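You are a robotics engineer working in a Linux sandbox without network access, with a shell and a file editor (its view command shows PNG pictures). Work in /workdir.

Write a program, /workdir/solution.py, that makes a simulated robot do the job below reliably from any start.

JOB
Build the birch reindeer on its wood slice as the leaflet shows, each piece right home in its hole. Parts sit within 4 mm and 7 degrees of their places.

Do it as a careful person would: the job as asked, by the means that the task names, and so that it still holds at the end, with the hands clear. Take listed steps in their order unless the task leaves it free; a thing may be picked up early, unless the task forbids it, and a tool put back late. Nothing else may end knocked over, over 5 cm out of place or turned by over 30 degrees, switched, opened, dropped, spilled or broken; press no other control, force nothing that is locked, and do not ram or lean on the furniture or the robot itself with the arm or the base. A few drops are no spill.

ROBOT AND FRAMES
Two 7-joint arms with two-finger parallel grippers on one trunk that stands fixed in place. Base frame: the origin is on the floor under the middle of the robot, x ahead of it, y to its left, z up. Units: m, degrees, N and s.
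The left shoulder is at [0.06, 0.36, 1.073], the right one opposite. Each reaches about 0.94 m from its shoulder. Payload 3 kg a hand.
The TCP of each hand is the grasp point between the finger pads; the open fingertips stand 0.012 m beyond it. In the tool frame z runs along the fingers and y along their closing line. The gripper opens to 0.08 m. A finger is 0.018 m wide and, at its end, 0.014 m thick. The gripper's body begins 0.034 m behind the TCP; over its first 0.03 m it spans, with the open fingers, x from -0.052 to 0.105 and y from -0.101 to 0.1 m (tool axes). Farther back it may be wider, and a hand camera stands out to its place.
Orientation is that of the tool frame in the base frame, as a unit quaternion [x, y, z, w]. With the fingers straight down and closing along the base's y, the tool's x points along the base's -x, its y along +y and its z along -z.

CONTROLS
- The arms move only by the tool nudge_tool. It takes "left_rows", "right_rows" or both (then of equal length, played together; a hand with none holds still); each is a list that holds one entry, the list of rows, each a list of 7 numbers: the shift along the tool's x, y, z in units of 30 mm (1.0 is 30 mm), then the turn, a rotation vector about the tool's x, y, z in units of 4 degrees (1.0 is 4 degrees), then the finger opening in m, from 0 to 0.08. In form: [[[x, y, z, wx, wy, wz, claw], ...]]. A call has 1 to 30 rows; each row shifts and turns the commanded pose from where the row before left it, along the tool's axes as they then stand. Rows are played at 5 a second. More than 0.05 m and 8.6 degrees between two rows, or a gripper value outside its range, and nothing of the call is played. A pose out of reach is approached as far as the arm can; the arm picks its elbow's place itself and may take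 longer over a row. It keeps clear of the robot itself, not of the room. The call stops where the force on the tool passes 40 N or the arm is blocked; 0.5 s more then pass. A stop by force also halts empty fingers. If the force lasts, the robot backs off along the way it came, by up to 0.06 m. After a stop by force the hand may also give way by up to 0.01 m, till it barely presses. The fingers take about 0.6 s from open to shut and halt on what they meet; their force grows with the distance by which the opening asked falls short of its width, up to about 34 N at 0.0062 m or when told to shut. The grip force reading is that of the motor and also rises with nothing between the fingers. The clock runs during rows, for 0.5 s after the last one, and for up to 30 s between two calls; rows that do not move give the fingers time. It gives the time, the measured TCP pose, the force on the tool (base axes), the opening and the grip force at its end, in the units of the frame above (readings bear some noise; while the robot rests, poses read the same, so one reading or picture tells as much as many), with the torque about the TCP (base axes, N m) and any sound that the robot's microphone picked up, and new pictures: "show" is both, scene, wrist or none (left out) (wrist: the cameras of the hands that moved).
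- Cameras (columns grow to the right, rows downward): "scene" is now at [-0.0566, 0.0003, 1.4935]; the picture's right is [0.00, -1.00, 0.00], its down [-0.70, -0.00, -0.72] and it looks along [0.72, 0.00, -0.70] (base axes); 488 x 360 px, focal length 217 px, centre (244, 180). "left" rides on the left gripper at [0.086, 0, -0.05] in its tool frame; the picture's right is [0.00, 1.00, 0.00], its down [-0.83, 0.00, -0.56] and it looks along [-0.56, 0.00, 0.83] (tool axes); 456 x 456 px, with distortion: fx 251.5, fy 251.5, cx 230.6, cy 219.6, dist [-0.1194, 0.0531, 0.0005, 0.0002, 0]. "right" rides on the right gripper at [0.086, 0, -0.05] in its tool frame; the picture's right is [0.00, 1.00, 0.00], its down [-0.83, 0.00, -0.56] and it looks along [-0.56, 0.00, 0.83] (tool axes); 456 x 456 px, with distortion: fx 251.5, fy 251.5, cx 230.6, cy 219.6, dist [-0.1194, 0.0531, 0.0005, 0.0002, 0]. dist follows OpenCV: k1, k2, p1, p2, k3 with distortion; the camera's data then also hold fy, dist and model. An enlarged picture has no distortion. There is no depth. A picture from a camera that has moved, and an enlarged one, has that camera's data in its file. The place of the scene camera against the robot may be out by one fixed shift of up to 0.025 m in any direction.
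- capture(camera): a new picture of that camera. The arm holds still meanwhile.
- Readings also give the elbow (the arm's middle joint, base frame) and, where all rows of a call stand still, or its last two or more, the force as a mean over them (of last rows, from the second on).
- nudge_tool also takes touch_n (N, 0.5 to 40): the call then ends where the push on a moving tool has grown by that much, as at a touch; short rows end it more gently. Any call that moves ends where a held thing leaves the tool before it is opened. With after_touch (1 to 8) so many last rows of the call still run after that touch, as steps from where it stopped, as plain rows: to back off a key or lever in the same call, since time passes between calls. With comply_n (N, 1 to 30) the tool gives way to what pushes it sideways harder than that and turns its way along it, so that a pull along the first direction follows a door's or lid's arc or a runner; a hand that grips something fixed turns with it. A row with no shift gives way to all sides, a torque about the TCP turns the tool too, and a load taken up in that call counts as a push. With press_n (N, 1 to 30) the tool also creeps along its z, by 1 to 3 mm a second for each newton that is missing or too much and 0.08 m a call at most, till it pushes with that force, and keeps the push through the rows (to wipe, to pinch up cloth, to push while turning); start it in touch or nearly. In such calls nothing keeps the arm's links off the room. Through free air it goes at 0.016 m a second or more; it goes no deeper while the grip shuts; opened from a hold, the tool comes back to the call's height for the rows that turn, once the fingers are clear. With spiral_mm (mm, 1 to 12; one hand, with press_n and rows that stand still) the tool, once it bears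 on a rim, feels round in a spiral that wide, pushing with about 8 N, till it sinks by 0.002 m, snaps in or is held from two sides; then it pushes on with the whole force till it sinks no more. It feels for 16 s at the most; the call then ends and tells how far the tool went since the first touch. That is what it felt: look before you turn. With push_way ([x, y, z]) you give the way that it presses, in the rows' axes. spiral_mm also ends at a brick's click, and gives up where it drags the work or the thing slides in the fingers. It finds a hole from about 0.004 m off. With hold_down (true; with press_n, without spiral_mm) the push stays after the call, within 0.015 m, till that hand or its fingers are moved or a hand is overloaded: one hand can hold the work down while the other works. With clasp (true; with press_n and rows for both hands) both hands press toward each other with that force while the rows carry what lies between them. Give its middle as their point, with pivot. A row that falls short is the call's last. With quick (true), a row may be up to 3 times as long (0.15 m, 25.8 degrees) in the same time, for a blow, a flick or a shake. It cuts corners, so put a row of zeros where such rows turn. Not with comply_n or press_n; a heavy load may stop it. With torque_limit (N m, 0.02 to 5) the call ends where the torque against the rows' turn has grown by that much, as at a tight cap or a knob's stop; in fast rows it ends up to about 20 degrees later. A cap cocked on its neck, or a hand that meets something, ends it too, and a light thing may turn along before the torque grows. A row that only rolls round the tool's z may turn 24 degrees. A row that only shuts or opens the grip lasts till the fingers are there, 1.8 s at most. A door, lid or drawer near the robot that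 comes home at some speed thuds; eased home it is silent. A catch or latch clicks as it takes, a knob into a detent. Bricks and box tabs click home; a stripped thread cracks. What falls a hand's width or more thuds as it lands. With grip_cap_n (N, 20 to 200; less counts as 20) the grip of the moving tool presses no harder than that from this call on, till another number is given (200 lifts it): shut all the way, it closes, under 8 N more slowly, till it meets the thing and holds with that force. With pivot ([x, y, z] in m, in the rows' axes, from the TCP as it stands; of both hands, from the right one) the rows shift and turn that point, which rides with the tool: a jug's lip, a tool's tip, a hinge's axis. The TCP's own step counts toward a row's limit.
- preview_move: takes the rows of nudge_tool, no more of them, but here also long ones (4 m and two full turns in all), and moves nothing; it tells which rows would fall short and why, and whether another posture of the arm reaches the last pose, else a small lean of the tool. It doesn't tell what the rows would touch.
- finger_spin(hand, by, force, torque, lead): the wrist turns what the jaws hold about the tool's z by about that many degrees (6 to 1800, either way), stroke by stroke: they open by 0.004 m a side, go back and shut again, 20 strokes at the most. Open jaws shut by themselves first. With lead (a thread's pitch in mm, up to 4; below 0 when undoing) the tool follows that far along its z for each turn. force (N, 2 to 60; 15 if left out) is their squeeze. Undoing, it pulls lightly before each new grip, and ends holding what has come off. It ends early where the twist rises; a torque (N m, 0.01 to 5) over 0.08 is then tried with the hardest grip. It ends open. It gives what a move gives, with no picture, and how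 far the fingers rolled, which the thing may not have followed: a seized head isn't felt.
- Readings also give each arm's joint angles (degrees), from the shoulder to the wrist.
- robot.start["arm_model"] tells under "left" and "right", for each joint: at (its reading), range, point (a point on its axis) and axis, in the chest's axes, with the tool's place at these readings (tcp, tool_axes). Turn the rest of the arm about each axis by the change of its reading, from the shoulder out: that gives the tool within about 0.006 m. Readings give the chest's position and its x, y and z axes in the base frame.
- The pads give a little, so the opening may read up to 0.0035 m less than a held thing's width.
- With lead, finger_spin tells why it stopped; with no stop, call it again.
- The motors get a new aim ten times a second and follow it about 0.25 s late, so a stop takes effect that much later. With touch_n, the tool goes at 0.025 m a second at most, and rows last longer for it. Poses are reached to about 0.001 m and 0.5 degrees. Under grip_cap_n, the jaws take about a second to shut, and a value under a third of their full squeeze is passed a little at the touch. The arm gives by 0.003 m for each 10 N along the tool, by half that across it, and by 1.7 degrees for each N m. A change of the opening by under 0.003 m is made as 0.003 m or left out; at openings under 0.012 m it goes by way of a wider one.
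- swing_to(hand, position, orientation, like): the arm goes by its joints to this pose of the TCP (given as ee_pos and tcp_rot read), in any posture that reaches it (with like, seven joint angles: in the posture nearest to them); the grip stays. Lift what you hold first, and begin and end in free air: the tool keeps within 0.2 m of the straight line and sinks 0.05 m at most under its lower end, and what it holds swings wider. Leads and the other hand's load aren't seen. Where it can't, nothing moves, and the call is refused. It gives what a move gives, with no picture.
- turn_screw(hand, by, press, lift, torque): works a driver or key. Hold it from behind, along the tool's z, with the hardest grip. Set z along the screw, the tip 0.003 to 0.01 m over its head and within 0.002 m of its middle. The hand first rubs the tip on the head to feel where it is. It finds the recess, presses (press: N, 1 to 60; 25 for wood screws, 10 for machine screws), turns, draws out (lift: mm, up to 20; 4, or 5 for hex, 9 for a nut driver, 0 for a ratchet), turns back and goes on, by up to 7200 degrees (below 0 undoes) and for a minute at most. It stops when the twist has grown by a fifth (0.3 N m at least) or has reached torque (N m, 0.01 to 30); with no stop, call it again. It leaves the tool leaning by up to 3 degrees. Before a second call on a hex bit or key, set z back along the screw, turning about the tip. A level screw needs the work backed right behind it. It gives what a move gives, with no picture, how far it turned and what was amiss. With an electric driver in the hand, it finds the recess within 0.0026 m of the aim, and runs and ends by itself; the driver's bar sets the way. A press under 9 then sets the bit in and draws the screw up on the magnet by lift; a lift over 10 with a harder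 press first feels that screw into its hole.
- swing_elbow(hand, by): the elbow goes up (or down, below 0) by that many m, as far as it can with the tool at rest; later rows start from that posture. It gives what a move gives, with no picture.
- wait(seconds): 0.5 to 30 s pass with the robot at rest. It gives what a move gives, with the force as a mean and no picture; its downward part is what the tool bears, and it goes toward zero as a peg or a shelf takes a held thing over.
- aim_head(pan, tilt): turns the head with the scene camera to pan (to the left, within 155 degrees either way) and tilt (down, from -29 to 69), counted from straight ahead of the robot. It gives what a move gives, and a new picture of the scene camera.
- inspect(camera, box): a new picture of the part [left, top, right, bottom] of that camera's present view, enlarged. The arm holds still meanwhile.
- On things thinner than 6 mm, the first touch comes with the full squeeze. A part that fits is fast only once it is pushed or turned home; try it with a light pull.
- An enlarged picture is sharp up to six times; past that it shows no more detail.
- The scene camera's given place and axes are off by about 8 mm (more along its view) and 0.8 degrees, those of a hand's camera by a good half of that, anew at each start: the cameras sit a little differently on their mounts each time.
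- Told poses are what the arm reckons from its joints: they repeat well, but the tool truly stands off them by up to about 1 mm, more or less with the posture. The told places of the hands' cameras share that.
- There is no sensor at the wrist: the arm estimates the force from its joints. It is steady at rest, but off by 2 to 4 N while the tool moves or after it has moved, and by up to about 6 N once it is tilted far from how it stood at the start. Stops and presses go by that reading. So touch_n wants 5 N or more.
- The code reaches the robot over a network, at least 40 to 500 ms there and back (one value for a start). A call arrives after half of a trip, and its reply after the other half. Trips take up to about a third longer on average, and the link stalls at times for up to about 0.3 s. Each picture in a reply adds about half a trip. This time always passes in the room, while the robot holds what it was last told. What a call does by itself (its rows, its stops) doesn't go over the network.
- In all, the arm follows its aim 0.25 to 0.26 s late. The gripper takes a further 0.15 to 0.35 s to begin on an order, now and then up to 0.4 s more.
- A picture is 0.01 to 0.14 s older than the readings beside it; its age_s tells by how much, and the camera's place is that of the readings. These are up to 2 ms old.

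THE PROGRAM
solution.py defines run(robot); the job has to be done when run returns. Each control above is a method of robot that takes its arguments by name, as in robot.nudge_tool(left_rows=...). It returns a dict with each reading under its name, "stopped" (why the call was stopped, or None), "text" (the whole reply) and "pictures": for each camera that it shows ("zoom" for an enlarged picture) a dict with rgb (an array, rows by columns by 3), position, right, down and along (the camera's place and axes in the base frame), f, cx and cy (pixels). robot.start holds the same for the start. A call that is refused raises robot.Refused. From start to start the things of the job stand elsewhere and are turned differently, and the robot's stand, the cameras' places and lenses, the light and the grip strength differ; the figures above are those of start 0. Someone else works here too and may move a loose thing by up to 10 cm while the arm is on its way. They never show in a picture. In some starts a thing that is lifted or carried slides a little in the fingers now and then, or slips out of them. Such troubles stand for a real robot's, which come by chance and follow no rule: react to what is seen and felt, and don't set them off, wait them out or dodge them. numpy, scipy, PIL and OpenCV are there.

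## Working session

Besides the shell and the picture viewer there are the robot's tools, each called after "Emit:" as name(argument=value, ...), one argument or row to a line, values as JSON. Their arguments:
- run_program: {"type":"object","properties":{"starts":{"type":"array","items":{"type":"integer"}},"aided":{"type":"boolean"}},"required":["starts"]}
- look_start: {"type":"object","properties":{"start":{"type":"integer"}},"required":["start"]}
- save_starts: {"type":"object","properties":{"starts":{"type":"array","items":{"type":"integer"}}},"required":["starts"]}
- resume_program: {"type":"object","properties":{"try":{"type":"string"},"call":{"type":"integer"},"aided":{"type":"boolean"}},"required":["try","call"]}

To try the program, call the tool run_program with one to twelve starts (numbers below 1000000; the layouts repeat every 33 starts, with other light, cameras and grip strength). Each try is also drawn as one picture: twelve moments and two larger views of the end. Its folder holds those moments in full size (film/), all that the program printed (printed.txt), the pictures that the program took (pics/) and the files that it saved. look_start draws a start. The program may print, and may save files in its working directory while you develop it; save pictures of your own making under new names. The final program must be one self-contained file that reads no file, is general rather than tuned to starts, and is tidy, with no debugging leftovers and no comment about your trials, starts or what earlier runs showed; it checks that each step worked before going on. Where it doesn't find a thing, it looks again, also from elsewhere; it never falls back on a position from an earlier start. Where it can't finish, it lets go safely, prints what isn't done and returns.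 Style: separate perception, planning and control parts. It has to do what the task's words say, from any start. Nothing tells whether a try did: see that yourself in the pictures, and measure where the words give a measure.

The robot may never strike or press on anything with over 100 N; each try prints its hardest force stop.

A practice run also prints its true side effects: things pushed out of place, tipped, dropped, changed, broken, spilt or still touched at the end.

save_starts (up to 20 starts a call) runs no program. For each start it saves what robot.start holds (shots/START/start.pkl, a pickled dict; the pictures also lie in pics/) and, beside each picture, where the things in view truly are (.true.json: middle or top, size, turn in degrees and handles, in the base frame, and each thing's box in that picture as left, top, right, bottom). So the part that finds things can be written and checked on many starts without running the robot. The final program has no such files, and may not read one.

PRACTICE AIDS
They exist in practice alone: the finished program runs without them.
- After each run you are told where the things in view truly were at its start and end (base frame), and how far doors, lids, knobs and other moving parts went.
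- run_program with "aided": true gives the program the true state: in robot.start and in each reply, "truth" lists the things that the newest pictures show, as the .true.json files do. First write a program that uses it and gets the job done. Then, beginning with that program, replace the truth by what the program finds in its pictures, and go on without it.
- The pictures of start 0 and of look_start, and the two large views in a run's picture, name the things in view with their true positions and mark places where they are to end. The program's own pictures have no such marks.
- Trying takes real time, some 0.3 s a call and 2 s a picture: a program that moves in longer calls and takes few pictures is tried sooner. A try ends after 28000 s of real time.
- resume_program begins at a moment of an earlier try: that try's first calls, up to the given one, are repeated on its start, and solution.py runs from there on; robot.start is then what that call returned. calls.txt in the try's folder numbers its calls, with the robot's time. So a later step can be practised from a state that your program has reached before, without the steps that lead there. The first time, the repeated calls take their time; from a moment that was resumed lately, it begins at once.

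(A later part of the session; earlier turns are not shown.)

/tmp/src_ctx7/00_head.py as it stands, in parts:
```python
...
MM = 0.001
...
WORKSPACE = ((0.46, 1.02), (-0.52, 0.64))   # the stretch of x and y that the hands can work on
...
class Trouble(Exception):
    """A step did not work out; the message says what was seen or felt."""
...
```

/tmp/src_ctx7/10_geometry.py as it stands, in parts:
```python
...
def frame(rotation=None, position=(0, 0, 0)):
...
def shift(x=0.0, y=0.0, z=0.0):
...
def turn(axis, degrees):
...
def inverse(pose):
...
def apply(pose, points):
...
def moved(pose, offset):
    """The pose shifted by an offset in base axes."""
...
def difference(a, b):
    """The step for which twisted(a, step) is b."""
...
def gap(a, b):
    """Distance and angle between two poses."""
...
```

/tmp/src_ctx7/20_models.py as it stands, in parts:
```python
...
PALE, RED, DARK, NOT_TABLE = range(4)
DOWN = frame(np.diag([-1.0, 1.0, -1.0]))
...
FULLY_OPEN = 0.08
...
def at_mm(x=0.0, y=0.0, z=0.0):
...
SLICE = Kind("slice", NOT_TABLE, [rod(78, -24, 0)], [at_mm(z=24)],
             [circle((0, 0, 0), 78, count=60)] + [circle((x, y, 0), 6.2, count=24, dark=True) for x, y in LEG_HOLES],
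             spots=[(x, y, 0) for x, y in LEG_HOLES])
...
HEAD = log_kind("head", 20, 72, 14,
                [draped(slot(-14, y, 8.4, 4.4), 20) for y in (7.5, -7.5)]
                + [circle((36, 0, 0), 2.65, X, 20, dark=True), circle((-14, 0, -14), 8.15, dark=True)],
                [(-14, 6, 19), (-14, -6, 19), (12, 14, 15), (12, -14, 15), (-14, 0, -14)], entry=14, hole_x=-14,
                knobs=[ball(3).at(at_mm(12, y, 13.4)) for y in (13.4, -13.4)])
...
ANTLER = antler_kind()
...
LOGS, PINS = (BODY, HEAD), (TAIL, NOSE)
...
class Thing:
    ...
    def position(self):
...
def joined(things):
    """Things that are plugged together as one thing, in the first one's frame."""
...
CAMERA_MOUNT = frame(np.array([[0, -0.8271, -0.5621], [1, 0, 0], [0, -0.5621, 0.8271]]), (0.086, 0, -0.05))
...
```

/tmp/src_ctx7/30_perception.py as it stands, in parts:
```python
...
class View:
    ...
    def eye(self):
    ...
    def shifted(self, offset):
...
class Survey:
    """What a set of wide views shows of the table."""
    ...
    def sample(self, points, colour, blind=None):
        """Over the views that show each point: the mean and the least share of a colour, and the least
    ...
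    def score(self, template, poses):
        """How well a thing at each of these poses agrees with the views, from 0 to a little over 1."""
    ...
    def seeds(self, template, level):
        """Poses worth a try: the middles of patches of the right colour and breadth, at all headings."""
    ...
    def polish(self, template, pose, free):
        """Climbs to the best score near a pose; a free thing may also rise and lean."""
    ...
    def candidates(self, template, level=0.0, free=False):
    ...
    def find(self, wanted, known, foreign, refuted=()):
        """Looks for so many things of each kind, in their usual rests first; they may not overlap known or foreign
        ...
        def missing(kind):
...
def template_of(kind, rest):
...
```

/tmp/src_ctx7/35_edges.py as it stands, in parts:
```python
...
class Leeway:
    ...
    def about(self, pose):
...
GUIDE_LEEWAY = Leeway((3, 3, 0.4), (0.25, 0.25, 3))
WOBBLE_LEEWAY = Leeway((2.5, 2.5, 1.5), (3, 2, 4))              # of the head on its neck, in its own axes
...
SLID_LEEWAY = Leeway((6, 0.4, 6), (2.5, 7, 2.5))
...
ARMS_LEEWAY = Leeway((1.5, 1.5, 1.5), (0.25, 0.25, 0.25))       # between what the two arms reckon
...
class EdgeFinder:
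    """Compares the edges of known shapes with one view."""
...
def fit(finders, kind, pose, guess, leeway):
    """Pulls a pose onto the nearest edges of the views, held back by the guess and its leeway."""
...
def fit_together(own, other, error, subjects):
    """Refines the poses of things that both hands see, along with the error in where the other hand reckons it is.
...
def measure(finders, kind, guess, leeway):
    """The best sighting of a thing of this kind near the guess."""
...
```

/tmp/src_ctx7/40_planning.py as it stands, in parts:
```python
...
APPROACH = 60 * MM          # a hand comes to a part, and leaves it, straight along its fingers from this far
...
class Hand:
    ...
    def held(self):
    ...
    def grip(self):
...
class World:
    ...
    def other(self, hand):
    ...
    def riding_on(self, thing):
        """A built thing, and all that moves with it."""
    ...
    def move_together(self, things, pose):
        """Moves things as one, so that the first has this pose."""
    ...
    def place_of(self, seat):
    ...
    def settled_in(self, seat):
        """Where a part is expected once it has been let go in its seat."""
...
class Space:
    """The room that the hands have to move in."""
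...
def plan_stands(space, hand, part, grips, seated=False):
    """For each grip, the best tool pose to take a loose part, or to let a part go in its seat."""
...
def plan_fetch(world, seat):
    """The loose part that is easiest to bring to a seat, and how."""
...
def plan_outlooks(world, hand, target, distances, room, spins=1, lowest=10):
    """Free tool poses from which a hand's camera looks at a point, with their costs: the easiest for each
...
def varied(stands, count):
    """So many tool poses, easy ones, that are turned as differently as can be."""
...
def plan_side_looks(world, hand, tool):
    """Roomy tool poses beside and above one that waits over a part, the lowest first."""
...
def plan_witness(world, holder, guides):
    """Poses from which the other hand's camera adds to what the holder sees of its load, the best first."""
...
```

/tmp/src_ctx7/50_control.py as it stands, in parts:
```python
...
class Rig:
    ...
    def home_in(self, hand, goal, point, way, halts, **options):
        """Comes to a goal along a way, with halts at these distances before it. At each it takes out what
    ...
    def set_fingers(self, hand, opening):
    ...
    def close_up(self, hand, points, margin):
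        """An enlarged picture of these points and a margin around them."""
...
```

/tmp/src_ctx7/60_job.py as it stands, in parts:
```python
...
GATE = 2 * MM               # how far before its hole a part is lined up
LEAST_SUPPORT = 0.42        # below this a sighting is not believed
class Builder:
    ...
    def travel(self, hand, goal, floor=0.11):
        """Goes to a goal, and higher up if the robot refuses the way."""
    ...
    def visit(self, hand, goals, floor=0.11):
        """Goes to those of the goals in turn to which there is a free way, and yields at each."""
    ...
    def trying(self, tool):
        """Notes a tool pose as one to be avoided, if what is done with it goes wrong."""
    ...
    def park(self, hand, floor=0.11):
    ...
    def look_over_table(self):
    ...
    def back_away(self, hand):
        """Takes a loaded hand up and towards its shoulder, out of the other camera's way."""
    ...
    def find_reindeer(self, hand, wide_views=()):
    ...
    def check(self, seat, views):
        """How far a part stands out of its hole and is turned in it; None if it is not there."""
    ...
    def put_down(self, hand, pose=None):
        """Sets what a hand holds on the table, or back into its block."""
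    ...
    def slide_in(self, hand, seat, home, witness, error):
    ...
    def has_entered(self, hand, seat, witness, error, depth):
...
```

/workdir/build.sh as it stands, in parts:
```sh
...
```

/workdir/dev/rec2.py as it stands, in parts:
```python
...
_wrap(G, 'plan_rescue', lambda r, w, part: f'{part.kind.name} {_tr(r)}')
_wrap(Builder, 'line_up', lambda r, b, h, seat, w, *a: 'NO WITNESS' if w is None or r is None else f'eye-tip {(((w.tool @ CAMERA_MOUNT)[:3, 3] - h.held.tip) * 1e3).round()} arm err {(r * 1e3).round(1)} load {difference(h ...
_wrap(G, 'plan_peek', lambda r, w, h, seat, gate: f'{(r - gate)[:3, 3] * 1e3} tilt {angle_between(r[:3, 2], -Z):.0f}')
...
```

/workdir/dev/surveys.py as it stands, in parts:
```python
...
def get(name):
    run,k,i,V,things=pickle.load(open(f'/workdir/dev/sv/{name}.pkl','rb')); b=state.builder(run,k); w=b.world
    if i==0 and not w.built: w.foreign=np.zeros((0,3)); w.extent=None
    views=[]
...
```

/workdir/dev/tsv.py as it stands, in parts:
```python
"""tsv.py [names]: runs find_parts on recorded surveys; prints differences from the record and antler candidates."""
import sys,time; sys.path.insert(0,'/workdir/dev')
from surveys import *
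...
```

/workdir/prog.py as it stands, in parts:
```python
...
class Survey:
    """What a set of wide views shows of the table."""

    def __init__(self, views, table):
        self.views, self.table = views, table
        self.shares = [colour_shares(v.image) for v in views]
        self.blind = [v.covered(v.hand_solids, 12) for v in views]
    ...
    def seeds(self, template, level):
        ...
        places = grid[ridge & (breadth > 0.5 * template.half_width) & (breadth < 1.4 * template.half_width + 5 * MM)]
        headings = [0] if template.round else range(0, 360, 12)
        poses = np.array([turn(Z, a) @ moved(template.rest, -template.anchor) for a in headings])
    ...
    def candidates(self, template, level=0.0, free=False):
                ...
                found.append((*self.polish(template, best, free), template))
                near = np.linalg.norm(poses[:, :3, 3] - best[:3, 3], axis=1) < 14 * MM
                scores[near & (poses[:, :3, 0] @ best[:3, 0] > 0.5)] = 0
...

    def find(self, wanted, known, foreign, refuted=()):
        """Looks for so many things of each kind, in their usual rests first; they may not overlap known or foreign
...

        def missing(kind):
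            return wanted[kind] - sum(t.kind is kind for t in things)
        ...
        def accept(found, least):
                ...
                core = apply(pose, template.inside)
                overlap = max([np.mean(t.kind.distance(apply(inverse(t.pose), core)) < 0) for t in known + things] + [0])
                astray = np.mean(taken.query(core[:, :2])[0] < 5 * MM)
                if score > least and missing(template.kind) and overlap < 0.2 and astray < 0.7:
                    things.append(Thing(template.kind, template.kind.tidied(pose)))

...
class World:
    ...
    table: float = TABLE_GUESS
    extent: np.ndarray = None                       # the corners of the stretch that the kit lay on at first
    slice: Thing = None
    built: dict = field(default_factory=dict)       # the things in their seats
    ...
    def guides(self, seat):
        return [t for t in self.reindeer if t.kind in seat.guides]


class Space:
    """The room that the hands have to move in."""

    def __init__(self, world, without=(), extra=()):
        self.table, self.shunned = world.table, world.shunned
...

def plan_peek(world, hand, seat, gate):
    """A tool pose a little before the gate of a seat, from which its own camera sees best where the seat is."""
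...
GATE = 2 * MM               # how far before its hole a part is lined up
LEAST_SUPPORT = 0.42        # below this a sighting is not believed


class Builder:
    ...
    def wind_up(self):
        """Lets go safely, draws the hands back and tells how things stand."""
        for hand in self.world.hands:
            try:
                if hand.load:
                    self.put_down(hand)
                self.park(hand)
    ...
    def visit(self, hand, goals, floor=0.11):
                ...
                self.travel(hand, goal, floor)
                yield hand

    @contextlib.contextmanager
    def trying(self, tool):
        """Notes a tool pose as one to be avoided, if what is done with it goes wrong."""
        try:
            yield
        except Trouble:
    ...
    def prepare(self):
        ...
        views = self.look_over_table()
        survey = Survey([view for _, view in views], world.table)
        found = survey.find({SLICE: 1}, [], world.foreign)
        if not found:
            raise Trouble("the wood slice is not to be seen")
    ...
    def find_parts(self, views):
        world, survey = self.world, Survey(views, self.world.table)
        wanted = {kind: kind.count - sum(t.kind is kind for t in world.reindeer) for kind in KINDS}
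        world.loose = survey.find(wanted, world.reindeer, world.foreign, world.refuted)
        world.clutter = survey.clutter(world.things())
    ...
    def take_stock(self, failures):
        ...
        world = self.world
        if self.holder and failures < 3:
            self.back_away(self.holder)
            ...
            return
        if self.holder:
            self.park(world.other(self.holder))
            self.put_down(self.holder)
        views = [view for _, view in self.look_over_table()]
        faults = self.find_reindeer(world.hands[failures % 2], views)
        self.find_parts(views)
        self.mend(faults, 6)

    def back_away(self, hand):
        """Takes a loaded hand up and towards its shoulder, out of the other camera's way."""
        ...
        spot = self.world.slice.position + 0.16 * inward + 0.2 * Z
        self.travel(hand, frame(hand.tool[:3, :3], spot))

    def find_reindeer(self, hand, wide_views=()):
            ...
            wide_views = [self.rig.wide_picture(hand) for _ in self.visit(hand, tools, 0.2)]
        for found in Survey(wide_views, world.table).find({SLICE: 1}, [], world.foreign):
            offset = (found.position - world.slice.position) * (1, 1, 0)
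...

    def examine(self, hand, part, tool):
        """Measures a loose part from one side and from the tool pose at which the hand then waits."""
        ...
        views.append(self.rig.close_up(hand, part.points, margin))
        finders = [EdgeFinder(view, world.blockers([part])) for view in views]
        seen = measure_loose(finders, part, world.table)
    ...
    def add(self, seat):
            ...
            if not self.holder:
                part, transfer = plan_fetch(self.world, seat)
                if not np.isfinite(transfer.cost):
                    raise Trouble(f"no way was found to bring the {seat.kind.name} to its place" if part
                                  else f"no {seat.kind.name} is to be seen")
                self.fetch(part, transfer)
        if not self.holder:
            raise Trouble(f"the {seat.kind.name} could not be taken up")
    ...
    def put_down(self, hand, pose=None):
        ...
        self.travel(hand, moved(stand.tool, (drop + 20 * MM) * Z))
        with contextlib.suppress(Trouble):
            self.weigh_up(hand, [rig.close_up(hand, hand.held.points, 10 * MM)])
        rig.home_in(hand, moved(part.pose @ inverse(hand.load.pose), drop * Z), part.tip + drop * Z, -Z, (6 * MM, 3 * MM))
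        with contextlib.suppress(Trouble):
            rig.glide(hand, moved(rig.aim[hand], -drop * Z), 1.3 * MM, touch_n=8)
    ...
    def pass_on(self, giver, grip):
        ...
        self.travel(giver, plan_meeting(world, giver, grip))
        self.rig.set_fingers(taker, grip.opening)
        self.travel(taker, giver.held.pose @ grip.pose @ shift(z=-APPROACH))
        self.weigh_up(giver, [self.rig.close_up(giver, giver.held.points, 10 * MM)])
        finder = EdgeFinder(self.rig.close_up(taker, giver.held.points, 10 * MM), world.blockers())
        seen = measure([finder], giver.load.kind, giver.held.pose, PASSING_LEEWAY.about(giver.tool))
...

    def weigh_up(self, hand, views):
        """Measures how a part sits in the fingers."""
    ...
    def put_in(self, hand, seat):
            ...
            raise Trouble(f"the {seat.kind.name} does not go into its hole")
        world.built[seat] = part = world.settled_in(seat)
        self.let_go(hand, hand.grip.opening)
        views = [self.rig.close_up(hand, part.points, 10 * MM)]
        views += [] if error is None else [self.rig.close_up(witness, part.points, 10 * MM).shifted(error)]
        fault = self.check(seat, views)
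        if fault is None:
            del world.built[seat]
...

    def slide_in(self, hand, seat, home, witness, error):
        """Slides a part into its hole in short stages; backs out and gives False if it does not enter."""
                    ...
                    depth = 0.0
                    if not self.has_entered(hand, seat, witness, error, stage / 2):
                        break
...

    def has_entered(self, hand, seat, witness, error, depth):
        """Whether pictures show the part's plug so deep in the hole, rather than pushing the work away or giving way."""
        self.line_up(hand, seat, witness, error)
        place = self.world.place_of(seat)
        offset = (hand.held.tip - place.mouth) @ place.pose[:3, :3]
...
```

```bash
cd /workdir && export OMP_NUM_THREADS=1 && cat >> /tmp/e.py <<'EOF'
sub('pla','''def plan_peek(''','''def plan_study(world, part):
    """The hand that has the easier look at a part, and two tool poses from which it sees it."""
    options = {hand: plan_outlooks(world, hand, part.position, (0.2, 0.28), 40 * MM, lowest=45) for hand in world.hands}
    hand = max(options, key=lambda h: len(options[h]))
    return hand, varied(options[hand], 2)


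def plan_peek(''')
# ---- job
sub('job','''LEAST_SUPPORT = 0.42        # below this a sighting is not believed
''','''LEAST_SUPPORT = 0.42        # below this a sighting is not believed
GROPING = [(0, 0), (0, 0), (0, 1.2), (0, -1.2), (1.2, 0), (-1.2, 0)]       # the aim in mm after so many misses
''')
sub('job','''        for hand in self.world.hands:
            try:
                if hand.load:
''','''        for hand in sorted(self.world.hands, key=lambda h: bool(h.load)):
            try:
                if hand.load:
''')
sub('job','''                yield hand

''','''                yield hand

    def go_to_any(self, hand, goals):
        """Goes to the first of the goals to which there is a free way, and tells whether there was one."""
        return next(self.visit(hand, goals), None) is not None

''')
sub('job','world.foreign, world.refuted)','world.foreign, world.refuted, world.may_lie_at)')
between('job','''        if self.holder and failures < 3:''','''        views = [view for _, view in self.look_over_table()]''','''        if self.holder:
            with contextlib.suppress(NoRoute):
                self.park(world.other(self.holder))
            if failures < 3:
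                self.back_away(self.holder)
                self.mend(self.find_reindeer(world.other(self.holder)), 6)
                return
            self.put_down(self.holder)
''')
sub('job','''        self.travel(hand, frame(hand.tool[:3, :3], spot))
''','''        self.go_to_any(hand, [frame(attitude[:3, :3], spot) for attitude in (hand.tool, DOWN)])
''')
between('job','    def examine(self, hand, part, tool):','        finders = [EdgeFinder(view, world.blockers([part])) for view in views]','''    def look_closely(self, hand, part):
        return self.rig.close_up(hand, part.points, (20 if part.kind in PINS else 14) * MM)

    def examine(self, hand, part, tool):
        """Measures a loose part from one side and from the tool pose at which the hand then waits."""
        views = [self.look_closely(hand, part)] if self.go_to_any(hand, plan_side_looks(self.world, hand, tool)) else []
        self.travel(hand, tool)
        self.verify(part, views + [self.look_closely(hand, part)])

    def study(self, part):
        """Measures a loose part from wherever it can be seen."""
        hand, tools = plan_study(self.world, part)
        self.park(self.world.other(hand))
        self.rig.set_fingers(hand, FULLY_OPEN)
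        views = [self.look_closely(hand, part) for _ in self.visit(hand, tools)]
        if views:
            self.verify(part, views)

    def verify(self, part, views):
        """Corrects the pose of a loose part by close views of it. It has to be there still in the last."""
        world, kind = self.world, part.kind
''')
sub('job','''                part, transfer = plan_fetch(self.world, seat)
                if not np.isfinite(transfer.cost):
''','''                part, transfer = plan_fetch(self.world, seat)
                if part and not np.isfinite(transfer.cost):
                    self.study(part)
                    part, transfer = plan_fetch(self.world, seat)
                if not np.isfinite(transfer.cost):
''')
sub('job','''        with contextlib.suppress(Trouble):
            self.weigh_up(hand, [rig.close_up(hand, hand.held.points, 10 * MM)])
        rig.home_in(''','''        with contextlib.suppress(Trouble):
            self.look_at_load(hand)
        self.park(world.other(hand))
        rig.home_in(''')
sub('job','''        self.rig.set_fingers(taker, grip.opening)
        self.travel(taker, giver.held.pose @ grip.pose @ shift(z=-APPROACH))
        self.weigh_up(giver, [self.rig.close_up(giver, giver.held.points, 10 * MM)])
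''','''        self.look_at_load(giver)
        self.rig.set_fingers(taker, grip.opening)
        self.travel(taker, giver.held.pose @ grip.pose @ shift(z=-APPROACH))
''')
between('job','    def weigh_up(self, hand, views):','        world.built[seat] = part = world.settled_in(seat)','''    def side_views(self, holder, points, count, guides=()):
        """So many pictures by the other hand of these points of a load, each from where it adds most."""
        witness, views = self.world.other(holder), []
        self.rig.set_fingers(witness, FULLY_OPEN)
        while len(views) < count and self.go_to_any(witness, plan_witness(self.world, holder, guides, views)[:12]):
            views.append(self.rig.close_up(witness, points, 8 * MM))
        return views

    def joint_views(self, hand, points, error):
        """Pictures of these points by a hand, and by the other hand if the error of its arm is known."""
        views = [self.rig.close_up(hand, points, 8 * MM)]
        return views + ([] if error is None else [self.rig.close_up(self.world.other(hand), points, 8 * MM).shifted(error)])

    def look_at_load(self, hand):
        self.weigh_up(hand, self.side_views(hand, hand.held.points, 1) + [self.rig.close_up(hand, hand.held.points, 8 * MM)])

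    def weigh_up(self, hand, views):
        """Measures how a part sits in the fingers. It takes a view from the side to tell that it has slid."""
        finders, kind = [EdgeFinder(view, self.world.blockers()) for view in views], hand.load.kind
        seen = measure(finders, kind, hand.held.pose, hand.load_leeway)
        if seen.support < (0.6 if len(views) > 1 else 0.35):
            swung = (hand.tool @ turn(Y, angle) @ hand.load.pose for angle in (0, 15, -15, 30, -30, 45, -45))
            slid = max((measure(finders, kind, pose, SLID_LEEWAY.about(hand.tool)) for pose in swung), key=lambda s: s.evidence)
            seen = slid if slid.support > seen.support + 0.08 and slid.evidence > seen.evidence else seen
        if seen.support < 0.35:
            raise Trouble(f"the pictures do not show how the {kind.name} sits in the fingers")
        hand.load = Thing(kind, inverse(hand.tool) @ seen.pose)

    def find_guides(self, hand, seat, views):
        """Measures the built parts that show where a seat is. Gives them as one thing, its leeway and what may hide it."""
        world, guides = self.world, self.world.guides(seat)
        guide, blockers = joined(guides), world.blockers(guides) + hand.held.solids
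        leeway = WOBBLE_LEEWAY.about(guide.pose) if seat.parent is HEAD else GUIDE_LEEWAY
        seen = measure([EdgeFinder(view, blockers) for view in views], guide.kind, guide.pose, leeway)
        if seen.support < LEAST_SUPPORT:
            raise Trouble(f"the {guide.kind.name} is not where it was")
        world.move_together(world.riding_on(guides[0]), seen.pose)
        return Thing(guide.kind, seen.pose), leeway, blockers

    def line_up(self, hand, seat):
        """Measures a seat and the part for it in the same pictures, from three sides for a snug fit. Gives the
        error of the other arm where that has come to stand, if the pictures tell it."""
        world, site = self.world, self.world.site(seat, hand)
        others = self.side_views(hand, site, 1 + seat.snug, world.guides(seat))
        own, errors = self.rig.close_up(hand, site, 8 * MM), {}
        guide, leeway, blockers = self.find_guides(hand, seat, [own])
        mouth = world.place_of(seat).mouth
        for view in others:
            also = measure([EdgeFinder(view, blockers)], guide.kind, guide.pose, replace(leeway, shifts=ARMS_LEEWAY.shifts))
            if also.support > LEAST_SUPPORT:
                errors[view] = mouth - apply(also.pose @ inverse(guide.pose), mouth)
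        self.weigh_up(hand, [own] + [view.shifted(error) for view, error in errors.items()])
        if not errors:
            return None
        subjects = (guide, leeway, blockers), (hand.held, hand.load_leeway, world.blockers())
        (guide_pose, load_pose), errors = fit_together(own, errors, subjects)
        world.move_together(world.riding_on(world.guides(seat)[0]), guide_pose)
        hand.load.pose = inverse(hand.tool) @ load_pose
        return errors.get(others[-1])

    def put_in(self, hand, seat):
        """Brings a held part before its hole, lines it up by sight, slides it home and lets go."""
        world, misses = self.world, 0
        for _ in range(len(GROPING)):
            place = world.place_of(seat)
            stand, = plan_stands(Space(world), hand, place, [hand.grip], True)
            if not np.isfinite(stand.cost):
                raise Trouble(f"the {seat.kind.name} cannot be put in as it is held")
            turned = frame((inverse(place.pose) @ stand.tool @ hand.load.pose)[:3, :3])
            self.park(world.other(hand))
            with self.trying(stand.tool):
                self.travel(hand, plan_peek(world, hand, seat, moved(stand.tool, (seat.kind.entry + GATE) * place.pose[:3, 2])))
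            error = self.line_up(hand, seat)
            home = world.place_of(seat).pose @ at_mm(*GROPING[misses]) @ turned @ inverse(hand.load.pose)
            if gap(home, stand.tool)[0] < 7 * MM and gap(home, stand.tool)[1] < 5:
                if self.slide_in(hand, seat, home, error):
                    break
                misses += 1
        else:
            raise Trouble(f"the {seat.kind.name} does not go into its hole")
''')
sub('job','''        views = [self.rig.close_up(hand, part.points, 10 * MM)]
        views += [] if error is None else [self.rig.close_up(witness, part.points, 10 * MM).shifted(error)]
        fault = self.check(seat, views)
''','''        fault = self.check(seat, self.joint_views(hand, part.points, error))
''')
sub('job','def slide_in(self, hand, seat, home, witness, error):','def slide_in(self, hand, seat, home, error):')
sub('job','self.has_entered(hand, seat, witness, error, stage / 2)','self.has_entered(hand, seat, error, stage / 2)')
sub('job','def has_entered(self, hand, seat, witness, error, depth):','def has_entered(self, hand, seat, error, depth):')
sub('job','''        self.line_up(hand, seat, witness, error)
        place = ''','''        views = self.joint_views(hand, self.world.site(seat, hand), error)
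        self.find_guides(hand, seat, views)
        self.weigh_up(hand, views)
        place = ''')
sub('pla','''        return [t for t in self.reindeer if t.kind in seat.guides]
''','''        return [t for t in self.reindeer if t.kind in seat.guides]

    def site(self, seat, hand):
        """Points around the mouth of a seat, and of the part that a hand brings to it."""
        points = np.concatenate([t.points for t in self.guides(seat)])
        return np.concatenate([points[np.linalg.norm(points - self.place_of(seat).mouth, axis=1) < 55 * MM], hand.held.points])
''')
sub('rec','''_wrap(Builder, 'line_up', lambda r, b, h, seat, w, *a: 'NO WITNESS' if w is None or r is None else f'eye-tip {(((w.tool @ CAMERA_MOUNT)[:3, 3] - h.held.tip) * 1e3).round()} arm err {(r * 1e3).round(1)} load {difference(h.load.pose, np.eye(4))[:3] * 1e3}')''',
'''_wrap(Builder, 'line_up', lambda r, b, h, seat: ('NO WITNESS' if r is None else f'arm err {(r * 1e3).round(1)}') + f' tip {h.load.tip * 1e3} mouth {b.world.place_of(seat).mouth * 1e3}')
_wrap(Builder, 'side_views', lambda r, b, h, *a: f'eye-tip {[((v.eye - h.held.tip) * 1e3).round() for v in r]}')''')
EOF
python /tmp/e.py && ./build.sh dev && (python dev/tsv.py -v 031 > /tmp/a.txt &) ; python dev/tsv.py 02 030 > /tmp/b.txt; cat /tmp/a.txt /tmp/b.txt
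```

```text
031_start101_0 10 8s LOST [] NEW [] MISSING []
      0.95[ 710 -189  760] 0.92[ 713 -144  760] 0.75[611 491 760] 0.73[843 489 760] 0.72[678 505 760]
      0.98[ 715 -116  759] 0.80[685 512 759]
031_start101_1 10 9s LOST [] NEW [] MISSING []
      0.94[ 710 -188  760] 0.91[ 713 -145  760] 0.74[879 329 760] 0.74[681 499 760] 0.72[706 114 760]
      0.98[ 716 -117  759] 0.80[686 511 759]
031_start101_2 10 9s LOST [] NEW [] MISSING []
      0.93[ 710 -187  760] 0.91[ 714 -146  760] 0.73[874 327 760] 0.72[606 498 760] 0.72[706 113 760]
      0.97[ 716 -118  759] 0.80[686 512 759]
031_start102_0 10 7s LOST [] NEW [] MISSING []
      0.89[ 705 -157  760] 0.89[ 710 -201  760] 0.77[889 229 760] 0.75[610 491 760] 0.75[681 493 760]
      0.94[ 700 -130  760] 0.77[683 511 760]
031_start105_0 10 6s LOST [] NEW [] MISSING []
      0.92[ 747 -292  761] 0.88[ 754 -247  761] 0.75[ 781 -298  761] 0.73[761 396 761] 0.73[ 789 -255  761]
      0.96[ 760 -221  760] 0.76[ 630 -256  760]
031_start106_0 10 6s LOST [] NEW [] MISSING []
      0.93[ 739 -197  760] 0.93[ 740 -242  760] 0.74[660 442 760] 0.73[837 477 760] 0.72[753 475 760]
      0.93[ 740 -170  759] 0.77[ 661 -188  759]
031_start107_0 10 6s LOST ['antler[783 422 760]'] NEW ['antler[ 715 -315  760]'] MISSING []
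      0.83[ 715 -315  760] 0.83[ 714 -271  760] 0.75[689 426 760] 0.75[782 423 760] 0.74[897 153 760]
      0.96[ 717 -243  760] 0.77[686 406 760]
031_start107_1 10 4s LOST [] NEW [] MISSING []
      0.82[ 713 -315  760] 0.75[839 425 760] 0.74[898 152 760] 0.71[782 424 760] 0.71[790 393 760]
      0.97[ 715 -243  760] 0.76[687 407 760]
031_start115_0 10 6s LOST [] NEW [] MISSING []
      0.92[748 -83 760] 0.89[ 754 -128  760] 0.74[939 200 760] 0.71[951 173 760] 0.70[811 576 760]
      0.98[745 -56 760] 0.75[737 563 760]
031_start115_1 10 10s LOST [] NEW ['antler block[745 -56 760]'] MISSING []
      0.90[748 -84 760] 0.89[ 754 -127  760] 0.75[954 166 760] 0.71[823  99 760] 0.67[797 108 760]
      0.98[745 -56 760] 0.76[657 -87 760]
031_start115_2 10 5s LOST [] NEW [] MISSING []
      0.91[749 -84 760] 0.88[ 754 -127  760] 0.71[812 576 760] 0.70[941 200 760] 0.66[891 535 760]
      0.98[746 -56 760] 0.76[735 561 760]
031_start115_3 10 24s LOST ['antler[894 536 760]'] NEW ['antler[756 565 769]!'] MISSING []
      0.85[809 534 776] 0.83[896 537 766]! 0.77[990 183 736]! 0.76[953 186 742]! 0.73[955 166 760]
      0.98[744 -56 760] 0.76[739 563 760]
020_start53_0 10 7s LOST [] NEW [] MISSING []
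020_start53_1 10 6s LOST [] NEW [] MISSING []
020_start53_2 10 2s LOST [] NEW [] MISSING []
020_start65_0 10 6s LOST [] NEW [] MISSING []
020_start65_1 10 8s LOST [] NEW [] MISSING []
020_start65_2 10 7s LOST [] NEW [] MISSING []
025_start82_0 10 6s LOST [] NEW [] MISSING []
025_start82_1 10 6s LOST [] NEW [] MISSING []
025_start82_2 10 6s LOST [] NEW [] MISSING []
025_start90_0 10 8s LOST [] NEW [] MISSING []
025_start94_0 10 6s LOST [] NEW [] MISSING []
025_start94_1 10 6s LOST [] NEW [] MISSING []
025_start94_2 10 6s LOST [] NEW [] MISSING []
025_start95_0 10 6s LOST [] NEW [] MISSING []
028_start70_0 10 6s LOST [] NEW [] MISSING []
028_start75_0 10 6s LOST [] NEW [] MISSING []
028_start75_1 10 4s LOST [] NEW [] MISSING []
028_start79_0 10 6s LOST [] NEW [] MISSING []
028_start82_0 10 7s LOST [] NEW [] MISSING []
028_start82_1 10 2s LOST ['antler block[746 -58 760]'] NEW ['antler block[745 -46 760]'] MISSING []
028_start82_2 10 2s LOST [] NEW [] MISSING []
028_start93_0 10 6s LOST [] NEW [] MISSING []
028_start93_1 10 2s LOST [] NEW [] MISSING []
028_start93_2 10 2s LOST [] NEW [] MISSING []
030_start82_0 10 2s LOST [] NEW [] MISSING []
030_start82_1 10 2s LOST [] NEW [] MISSING []
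030_start82_2 10 2s LOST [] NEW [] MISSING []
031_start102_0 10 7s LOST [] NEW [] MISSING []
```

```bash
cd /workdir && export OMP_NUM_THREADS=1 && cat > /tmp/e.py <<'EOF'
import sys; sys.path.insert(0,'/workdir/dev')
from ed import *
sub('per','''    """What a set of wide views shows of the table."""

    def __init__(self, views, table):
        self.views, self.table = views, table
''','''    """What a set of wide views shows of the table. Things are sought only at points that pass a given test."""

    def __init__(self, views, table, worth_a_look):
        self.views, self.table, self.worth_a_look = views, table, worth_a_look
''')
sub('per','''        headings = [0] if template.round''','''        places = places[self.worth_a_look(places)]
        headings = [0] if template.round''')
sub('per','< max(14 * MM, template.half_width)','< 14 * MM')
between('per','    def find(self, wanted, known, foreign,','        def missing(kind):','''    def find(self, wanted, known=(), refuted=()):
        """Looks for so many things of each kind, in their usual rests first; they may not overlap known ones. What is
        like a refuted one counts for less, and so does an antler that stands outside its block."""
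        things = []

''')
sub('per','''            doubts += 2 * (not expected(thing.position[None]))
''','')
sub('per','''for t in known + things] + [0])
                astray = np.mean(taken.query(core[:, :2])[0] < 5 * MM)
                if score > least and missing(template.kind) and overlap < 0.2 and astray < 0.7:
''','''for t in [*known, *things]] + [0])
                if score > least and missing(template.kind) and overlap < 0.2:
''')
sub('pla','''    def on_table(self, points, margin=5 * MM):
        return bool(((points[:, :2] > self.extent[0] - margin) & (points[:, :2] < self.extent[1] + margin)).all())

    def may_lie_at(self, points):
        return self.extent is None or self.on_table(points, 0.1)
''','''    def within(self, points, margin):
        return ((points[:, :2] > self.extent[0] - margin) & (points[:, :2] < self.extent[1] + margin)).all(1)

    def on_table(self, points):
        return bool(self.within(points, 5 * MM).all())

    def survey(self, views):
        """What wide views show of the places that the kit's parts can have got to."""
        taken = cKDTree(self.foreign[:, :2])
        return Survey(views, self.table, lambda points: self.within(points, 0.1) & (taken.query(points[:, :2])[0] > 5 * MM))
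''')
sub('pla','''    extent: np.ndarray = None                       # the corners of the stretch that the kit lay on at first
''','''    extent: np.ndarray = field(default_factory=lambda: np.array(WORKSPACE).T)   # the corners of where the kit lay at first
''')
sub('job','''        survey = Survey([view for _, view in views], world.table)
        found = survey.find({SLICE: 1}, [], world.foreign)
''','''        survey = world.survey([view for _, view in views])
        found = survey.find({SLICE: 1})
''')
sub('job','self.world, Survey(views, self.world.table)','self.world, self.world.survey(views)')
sub('job','world.reindeer, world.foreign, world.refuted, world.may_lie_at)','world.reindeer, world.refuted)')
sub('job','Survey(wide_views, world.table).find({SLICE: 1}, [], world.foreign)','world.survey(wide_views).find({SLICE: 1})')
sub('dev/surveys.py','w.extent=None','w.extent=np.array(WORKSPACE).T')
EOF
python /tmp/e.py && ./build.sh dev && python dev/tsv.py -v 115_3 115_0 028_start82_1 101_1
```

```text
028_start82_1 10 2s LOST [] NEW [] MISSING []
      
      0.96[745 -56 760] 0.65[740 -19 760]
031_start101_1 10 5s LOST [] NEW [] MISSING []
      0.94[ 710 -188  760] 0.91[ 713 -143  760] 0.75[843 488 760] 0.72[706 113 760]
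      0.98[ 716 -117  759]
031_start115_0 10 7s LOST [] NEW [] MISSING []
      0.92[748 -83 760] 0.89[ 754 -128  760] 0.74[939 200 760] 0.71[951 173 760] 0.70[811 576 760]
      0.98[745 -56 760] 0.75[737 563 760]
031_start115_3 10 10s LOST ['antler[894 536 760]'] NEW ['antler[809 162 744]!'] MISSING []
      0.82[784 539 761] 0.81[816 537 761] 0.80[865 530 783] 0.77[889 536 758] 0.67[809 162 744]!
      0.98[744 -56 760] 0.72[748 -85 760]
```

```bash
cd /workdir && export OMP_NUM_THREADS=1 && cat > /tmp/t.py <<'EOF'
import sys; sys.path.insert(0,'/workdir/dev')
from surveys import *
b,views,things=get('031_start115_3'); w=b.world; S_=w.survey(views)
for r in range(3):
    t=template_of(ANTLER,r)
    for level in (0,0.021):
        P=S_.seeds(t,level); sc=S_.score(t,P); near=np.linalg.norm(P[:,:2,3]-[0.741,-0.159],axis=1)<0.045
        print(r,level,len(P),'near',near.sum(),sc[near].max(initial=0).round(2),'rank',(sc>sc[near].max(initial=0)).sum(),[(round(s,2),(p[:3,3]*1e3).round().astype(int).tolist()) for s,p,_ in S_.candidates(t,level,True)][:7])
        if near.any():
            s,p=S_.polish(t,P[near][sc[near].argmax()],True); print('    polished',round(s,2),p[:3,3],p[2,:3]); s,p=S_.polish(t,P[near][sc[near].argmax()],False); print('    polished flat',round(s,2),p[:3,3])
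            mean,least,solid=S_.sample(apply(p,t.inside),DARK); print('    inside',np.nanmean(mean),np.nanmean(solid),'outside',np.nanmean(S_.sample(apply(p,t.outside),DARK)[1]),len(t.inside),len(t.outside))
EOF
python /tmp/t.py
```

```text
0 0 6480 near 210 0.19 rank 6223 [(np.float32(0.84), [888, 534, 769]), (np.float32(0.65), [792, 120, 766]), (np.float32(0.74), [862, 537, 766]), (np.float32(0.85), [799, 539, 763]), (np.float32(0.82), [811, 536, 763]), (np.float32(0.62), [785, 113, 767]), (np.float32(0.63), [734, 523, 766])]
    polished 0.23 [ 0.74 -0.16  0.76] [-0.21 -0.05  0.98]
    polished flat 0.2 [ 0.74 -0.15  0.76]
    inside 0.28476015 0.516091 outside 0.00094675133 90 90
0 0.021 5520 near 0 0.0 rank 5520 [(np.float32(0.81), [892, 532, 781]), (np.float32(0.8), [825, 532, 777]), (np.float32(0.89), [869, 530, 790]), (np.float32(0.63), [784, 103, 781]), (np.float32(0.8), [846, 533, 777]), (np.float32(0.6), [873, 532, 782]), (np.float32(0.57), [761, 532, 781])]
1 0 8520 near 1547 0.42 rank 1140 [(np.float32(0.61), [817, 177, 739]), (np.float32(0.62), [822, 101, 749]), (np.float32(0.59), [824, 115, 743]), (np.float32(0.64), [804, 166, 750]), (np.float32(0.62), [815, 109, 735]), (np.float32(0.58), [921, 575, 737]), (np.float32(0.61), [823, 108, 745])]
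    polished 0.45 [ 0.76 -0.14  0.74] [-0.    1.    0.05]
    polished flat 0.45 [ 0.76 -0.14  0.74]
    inside 0.49144766 0.7698164 outside 0.01901533 90 90
1 0.021 4470 near 370 0.24 rank 3710 [(np.float32(0.6), [818, 126, 758]), (np.float32(0.63), [818, 118, 756]), (np.float32(0.63), [801, 129, 755]), (np.float32(0.62), [801, 189, 759]), (np.float32(0.6), [823, 173, 759]), (np.float32(0.63), [896, 542, 763]), (np.float32(0.52), [816, 170, 761])]
    polished 0.34 [ 0.76 -0.12  0.76] [ 0.1   0.92 -0.39]
    polished flat 0.25 [ 0.76 -0.12  0.76]
    inside 0.42761806 0.388187 outside 0.010697644 90 90
2 0 8520 near 1540 0.48 rank 312 [(np.float32(0.66), [914, 579, 747]), (np.float32(0.59), [819, 111, 744]), (np.float32(0.65), [811, 162, 741]), (np.float32(0.57), [803, 113, 744]), (np.float32(0.64), [914, 570, 742]), (np.float32(0.66), [814, 164, 737]), (np.float32(0.65), [816, 129, 722])]
    polished 0.49 [ 0.75 -0.18  0.74] [ 0.04 -1.   -0.03]
    polished flat 0.49 [ 0.75 -0.18  0.74]
    inside 0.5219196 0.68870604 outside 0.0023688087 90 90
2 0.021 4470 near 370 0.22 rank 3698 [(np.float32(0.65), [825, 539, 758]), (np.float32(0.64), [898, 574, 763]), (np.float32(0.57), [813, 122, 755]), (np.float32(0.57), [880, 534, 771]), (np.float32(0.63), [939, 575, 752]), (np.float32(0.57), [791, 131, 765]), (np.float32(0.67), [820, 543, 759])]
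    polished 0.4 [ 0.76 -0.13  0.76] [-0.01 -0.88 -0.47]
    polished flat 0.24 [ 0.75 -0.13  0.76]
    inside 0.40692002 0.3627959 outside 0.004910134 90 90
```

```bash
cd /workdir && ls && wc -l src/* && cat build.sh && ls dev
```

```text
build.sh
dev
lay.py
mont.py
pics
plotlay.py
prog.py
runs
shots
solution.py
src
start0
    37 src/00_head.py
   199 src/10_geometry.py
   405 src/20_models.py
   238 src/30_perception.py
   290 src/35_edges.py
   640 src/40_planning.py
   107 src/50_control.py
   579 src/60_job.py
  2495 total
#!/bin/bash
cd /workdir; cat src/*.py > prog.py; cp prog.py solution.py
if [ "$1" = dev ]; then cat dev/rec2.py >> solution.py; fi
python -c "import ast;ast.parse(open('/workdir/solution.py').read())"
ba0.py
col.py
cover.py
drop.py
e1.py
e10.py
e2.py
e3.py
e4.py
e5.py
e6.py
e7.py
e8.py
e9.py
ed.py
kin_dev.py
lib0.py
lineup.py
load.py
meas.py
meas_antler.py
meas_tab.py
mock.py
mockall.sh
mounts.pkl
near.py
reach.py
rec.py
rec2.py
refit.py
shapes_dev.py
spot.py
state.py
surveys.py
sv
t1.py
t2.py
t3.py
tedge.py
thand.py
tplan.py
track.py
tsurvey.py
tsv.py
vmeas.py
vsurvey.py
vworld.py
why.py
```

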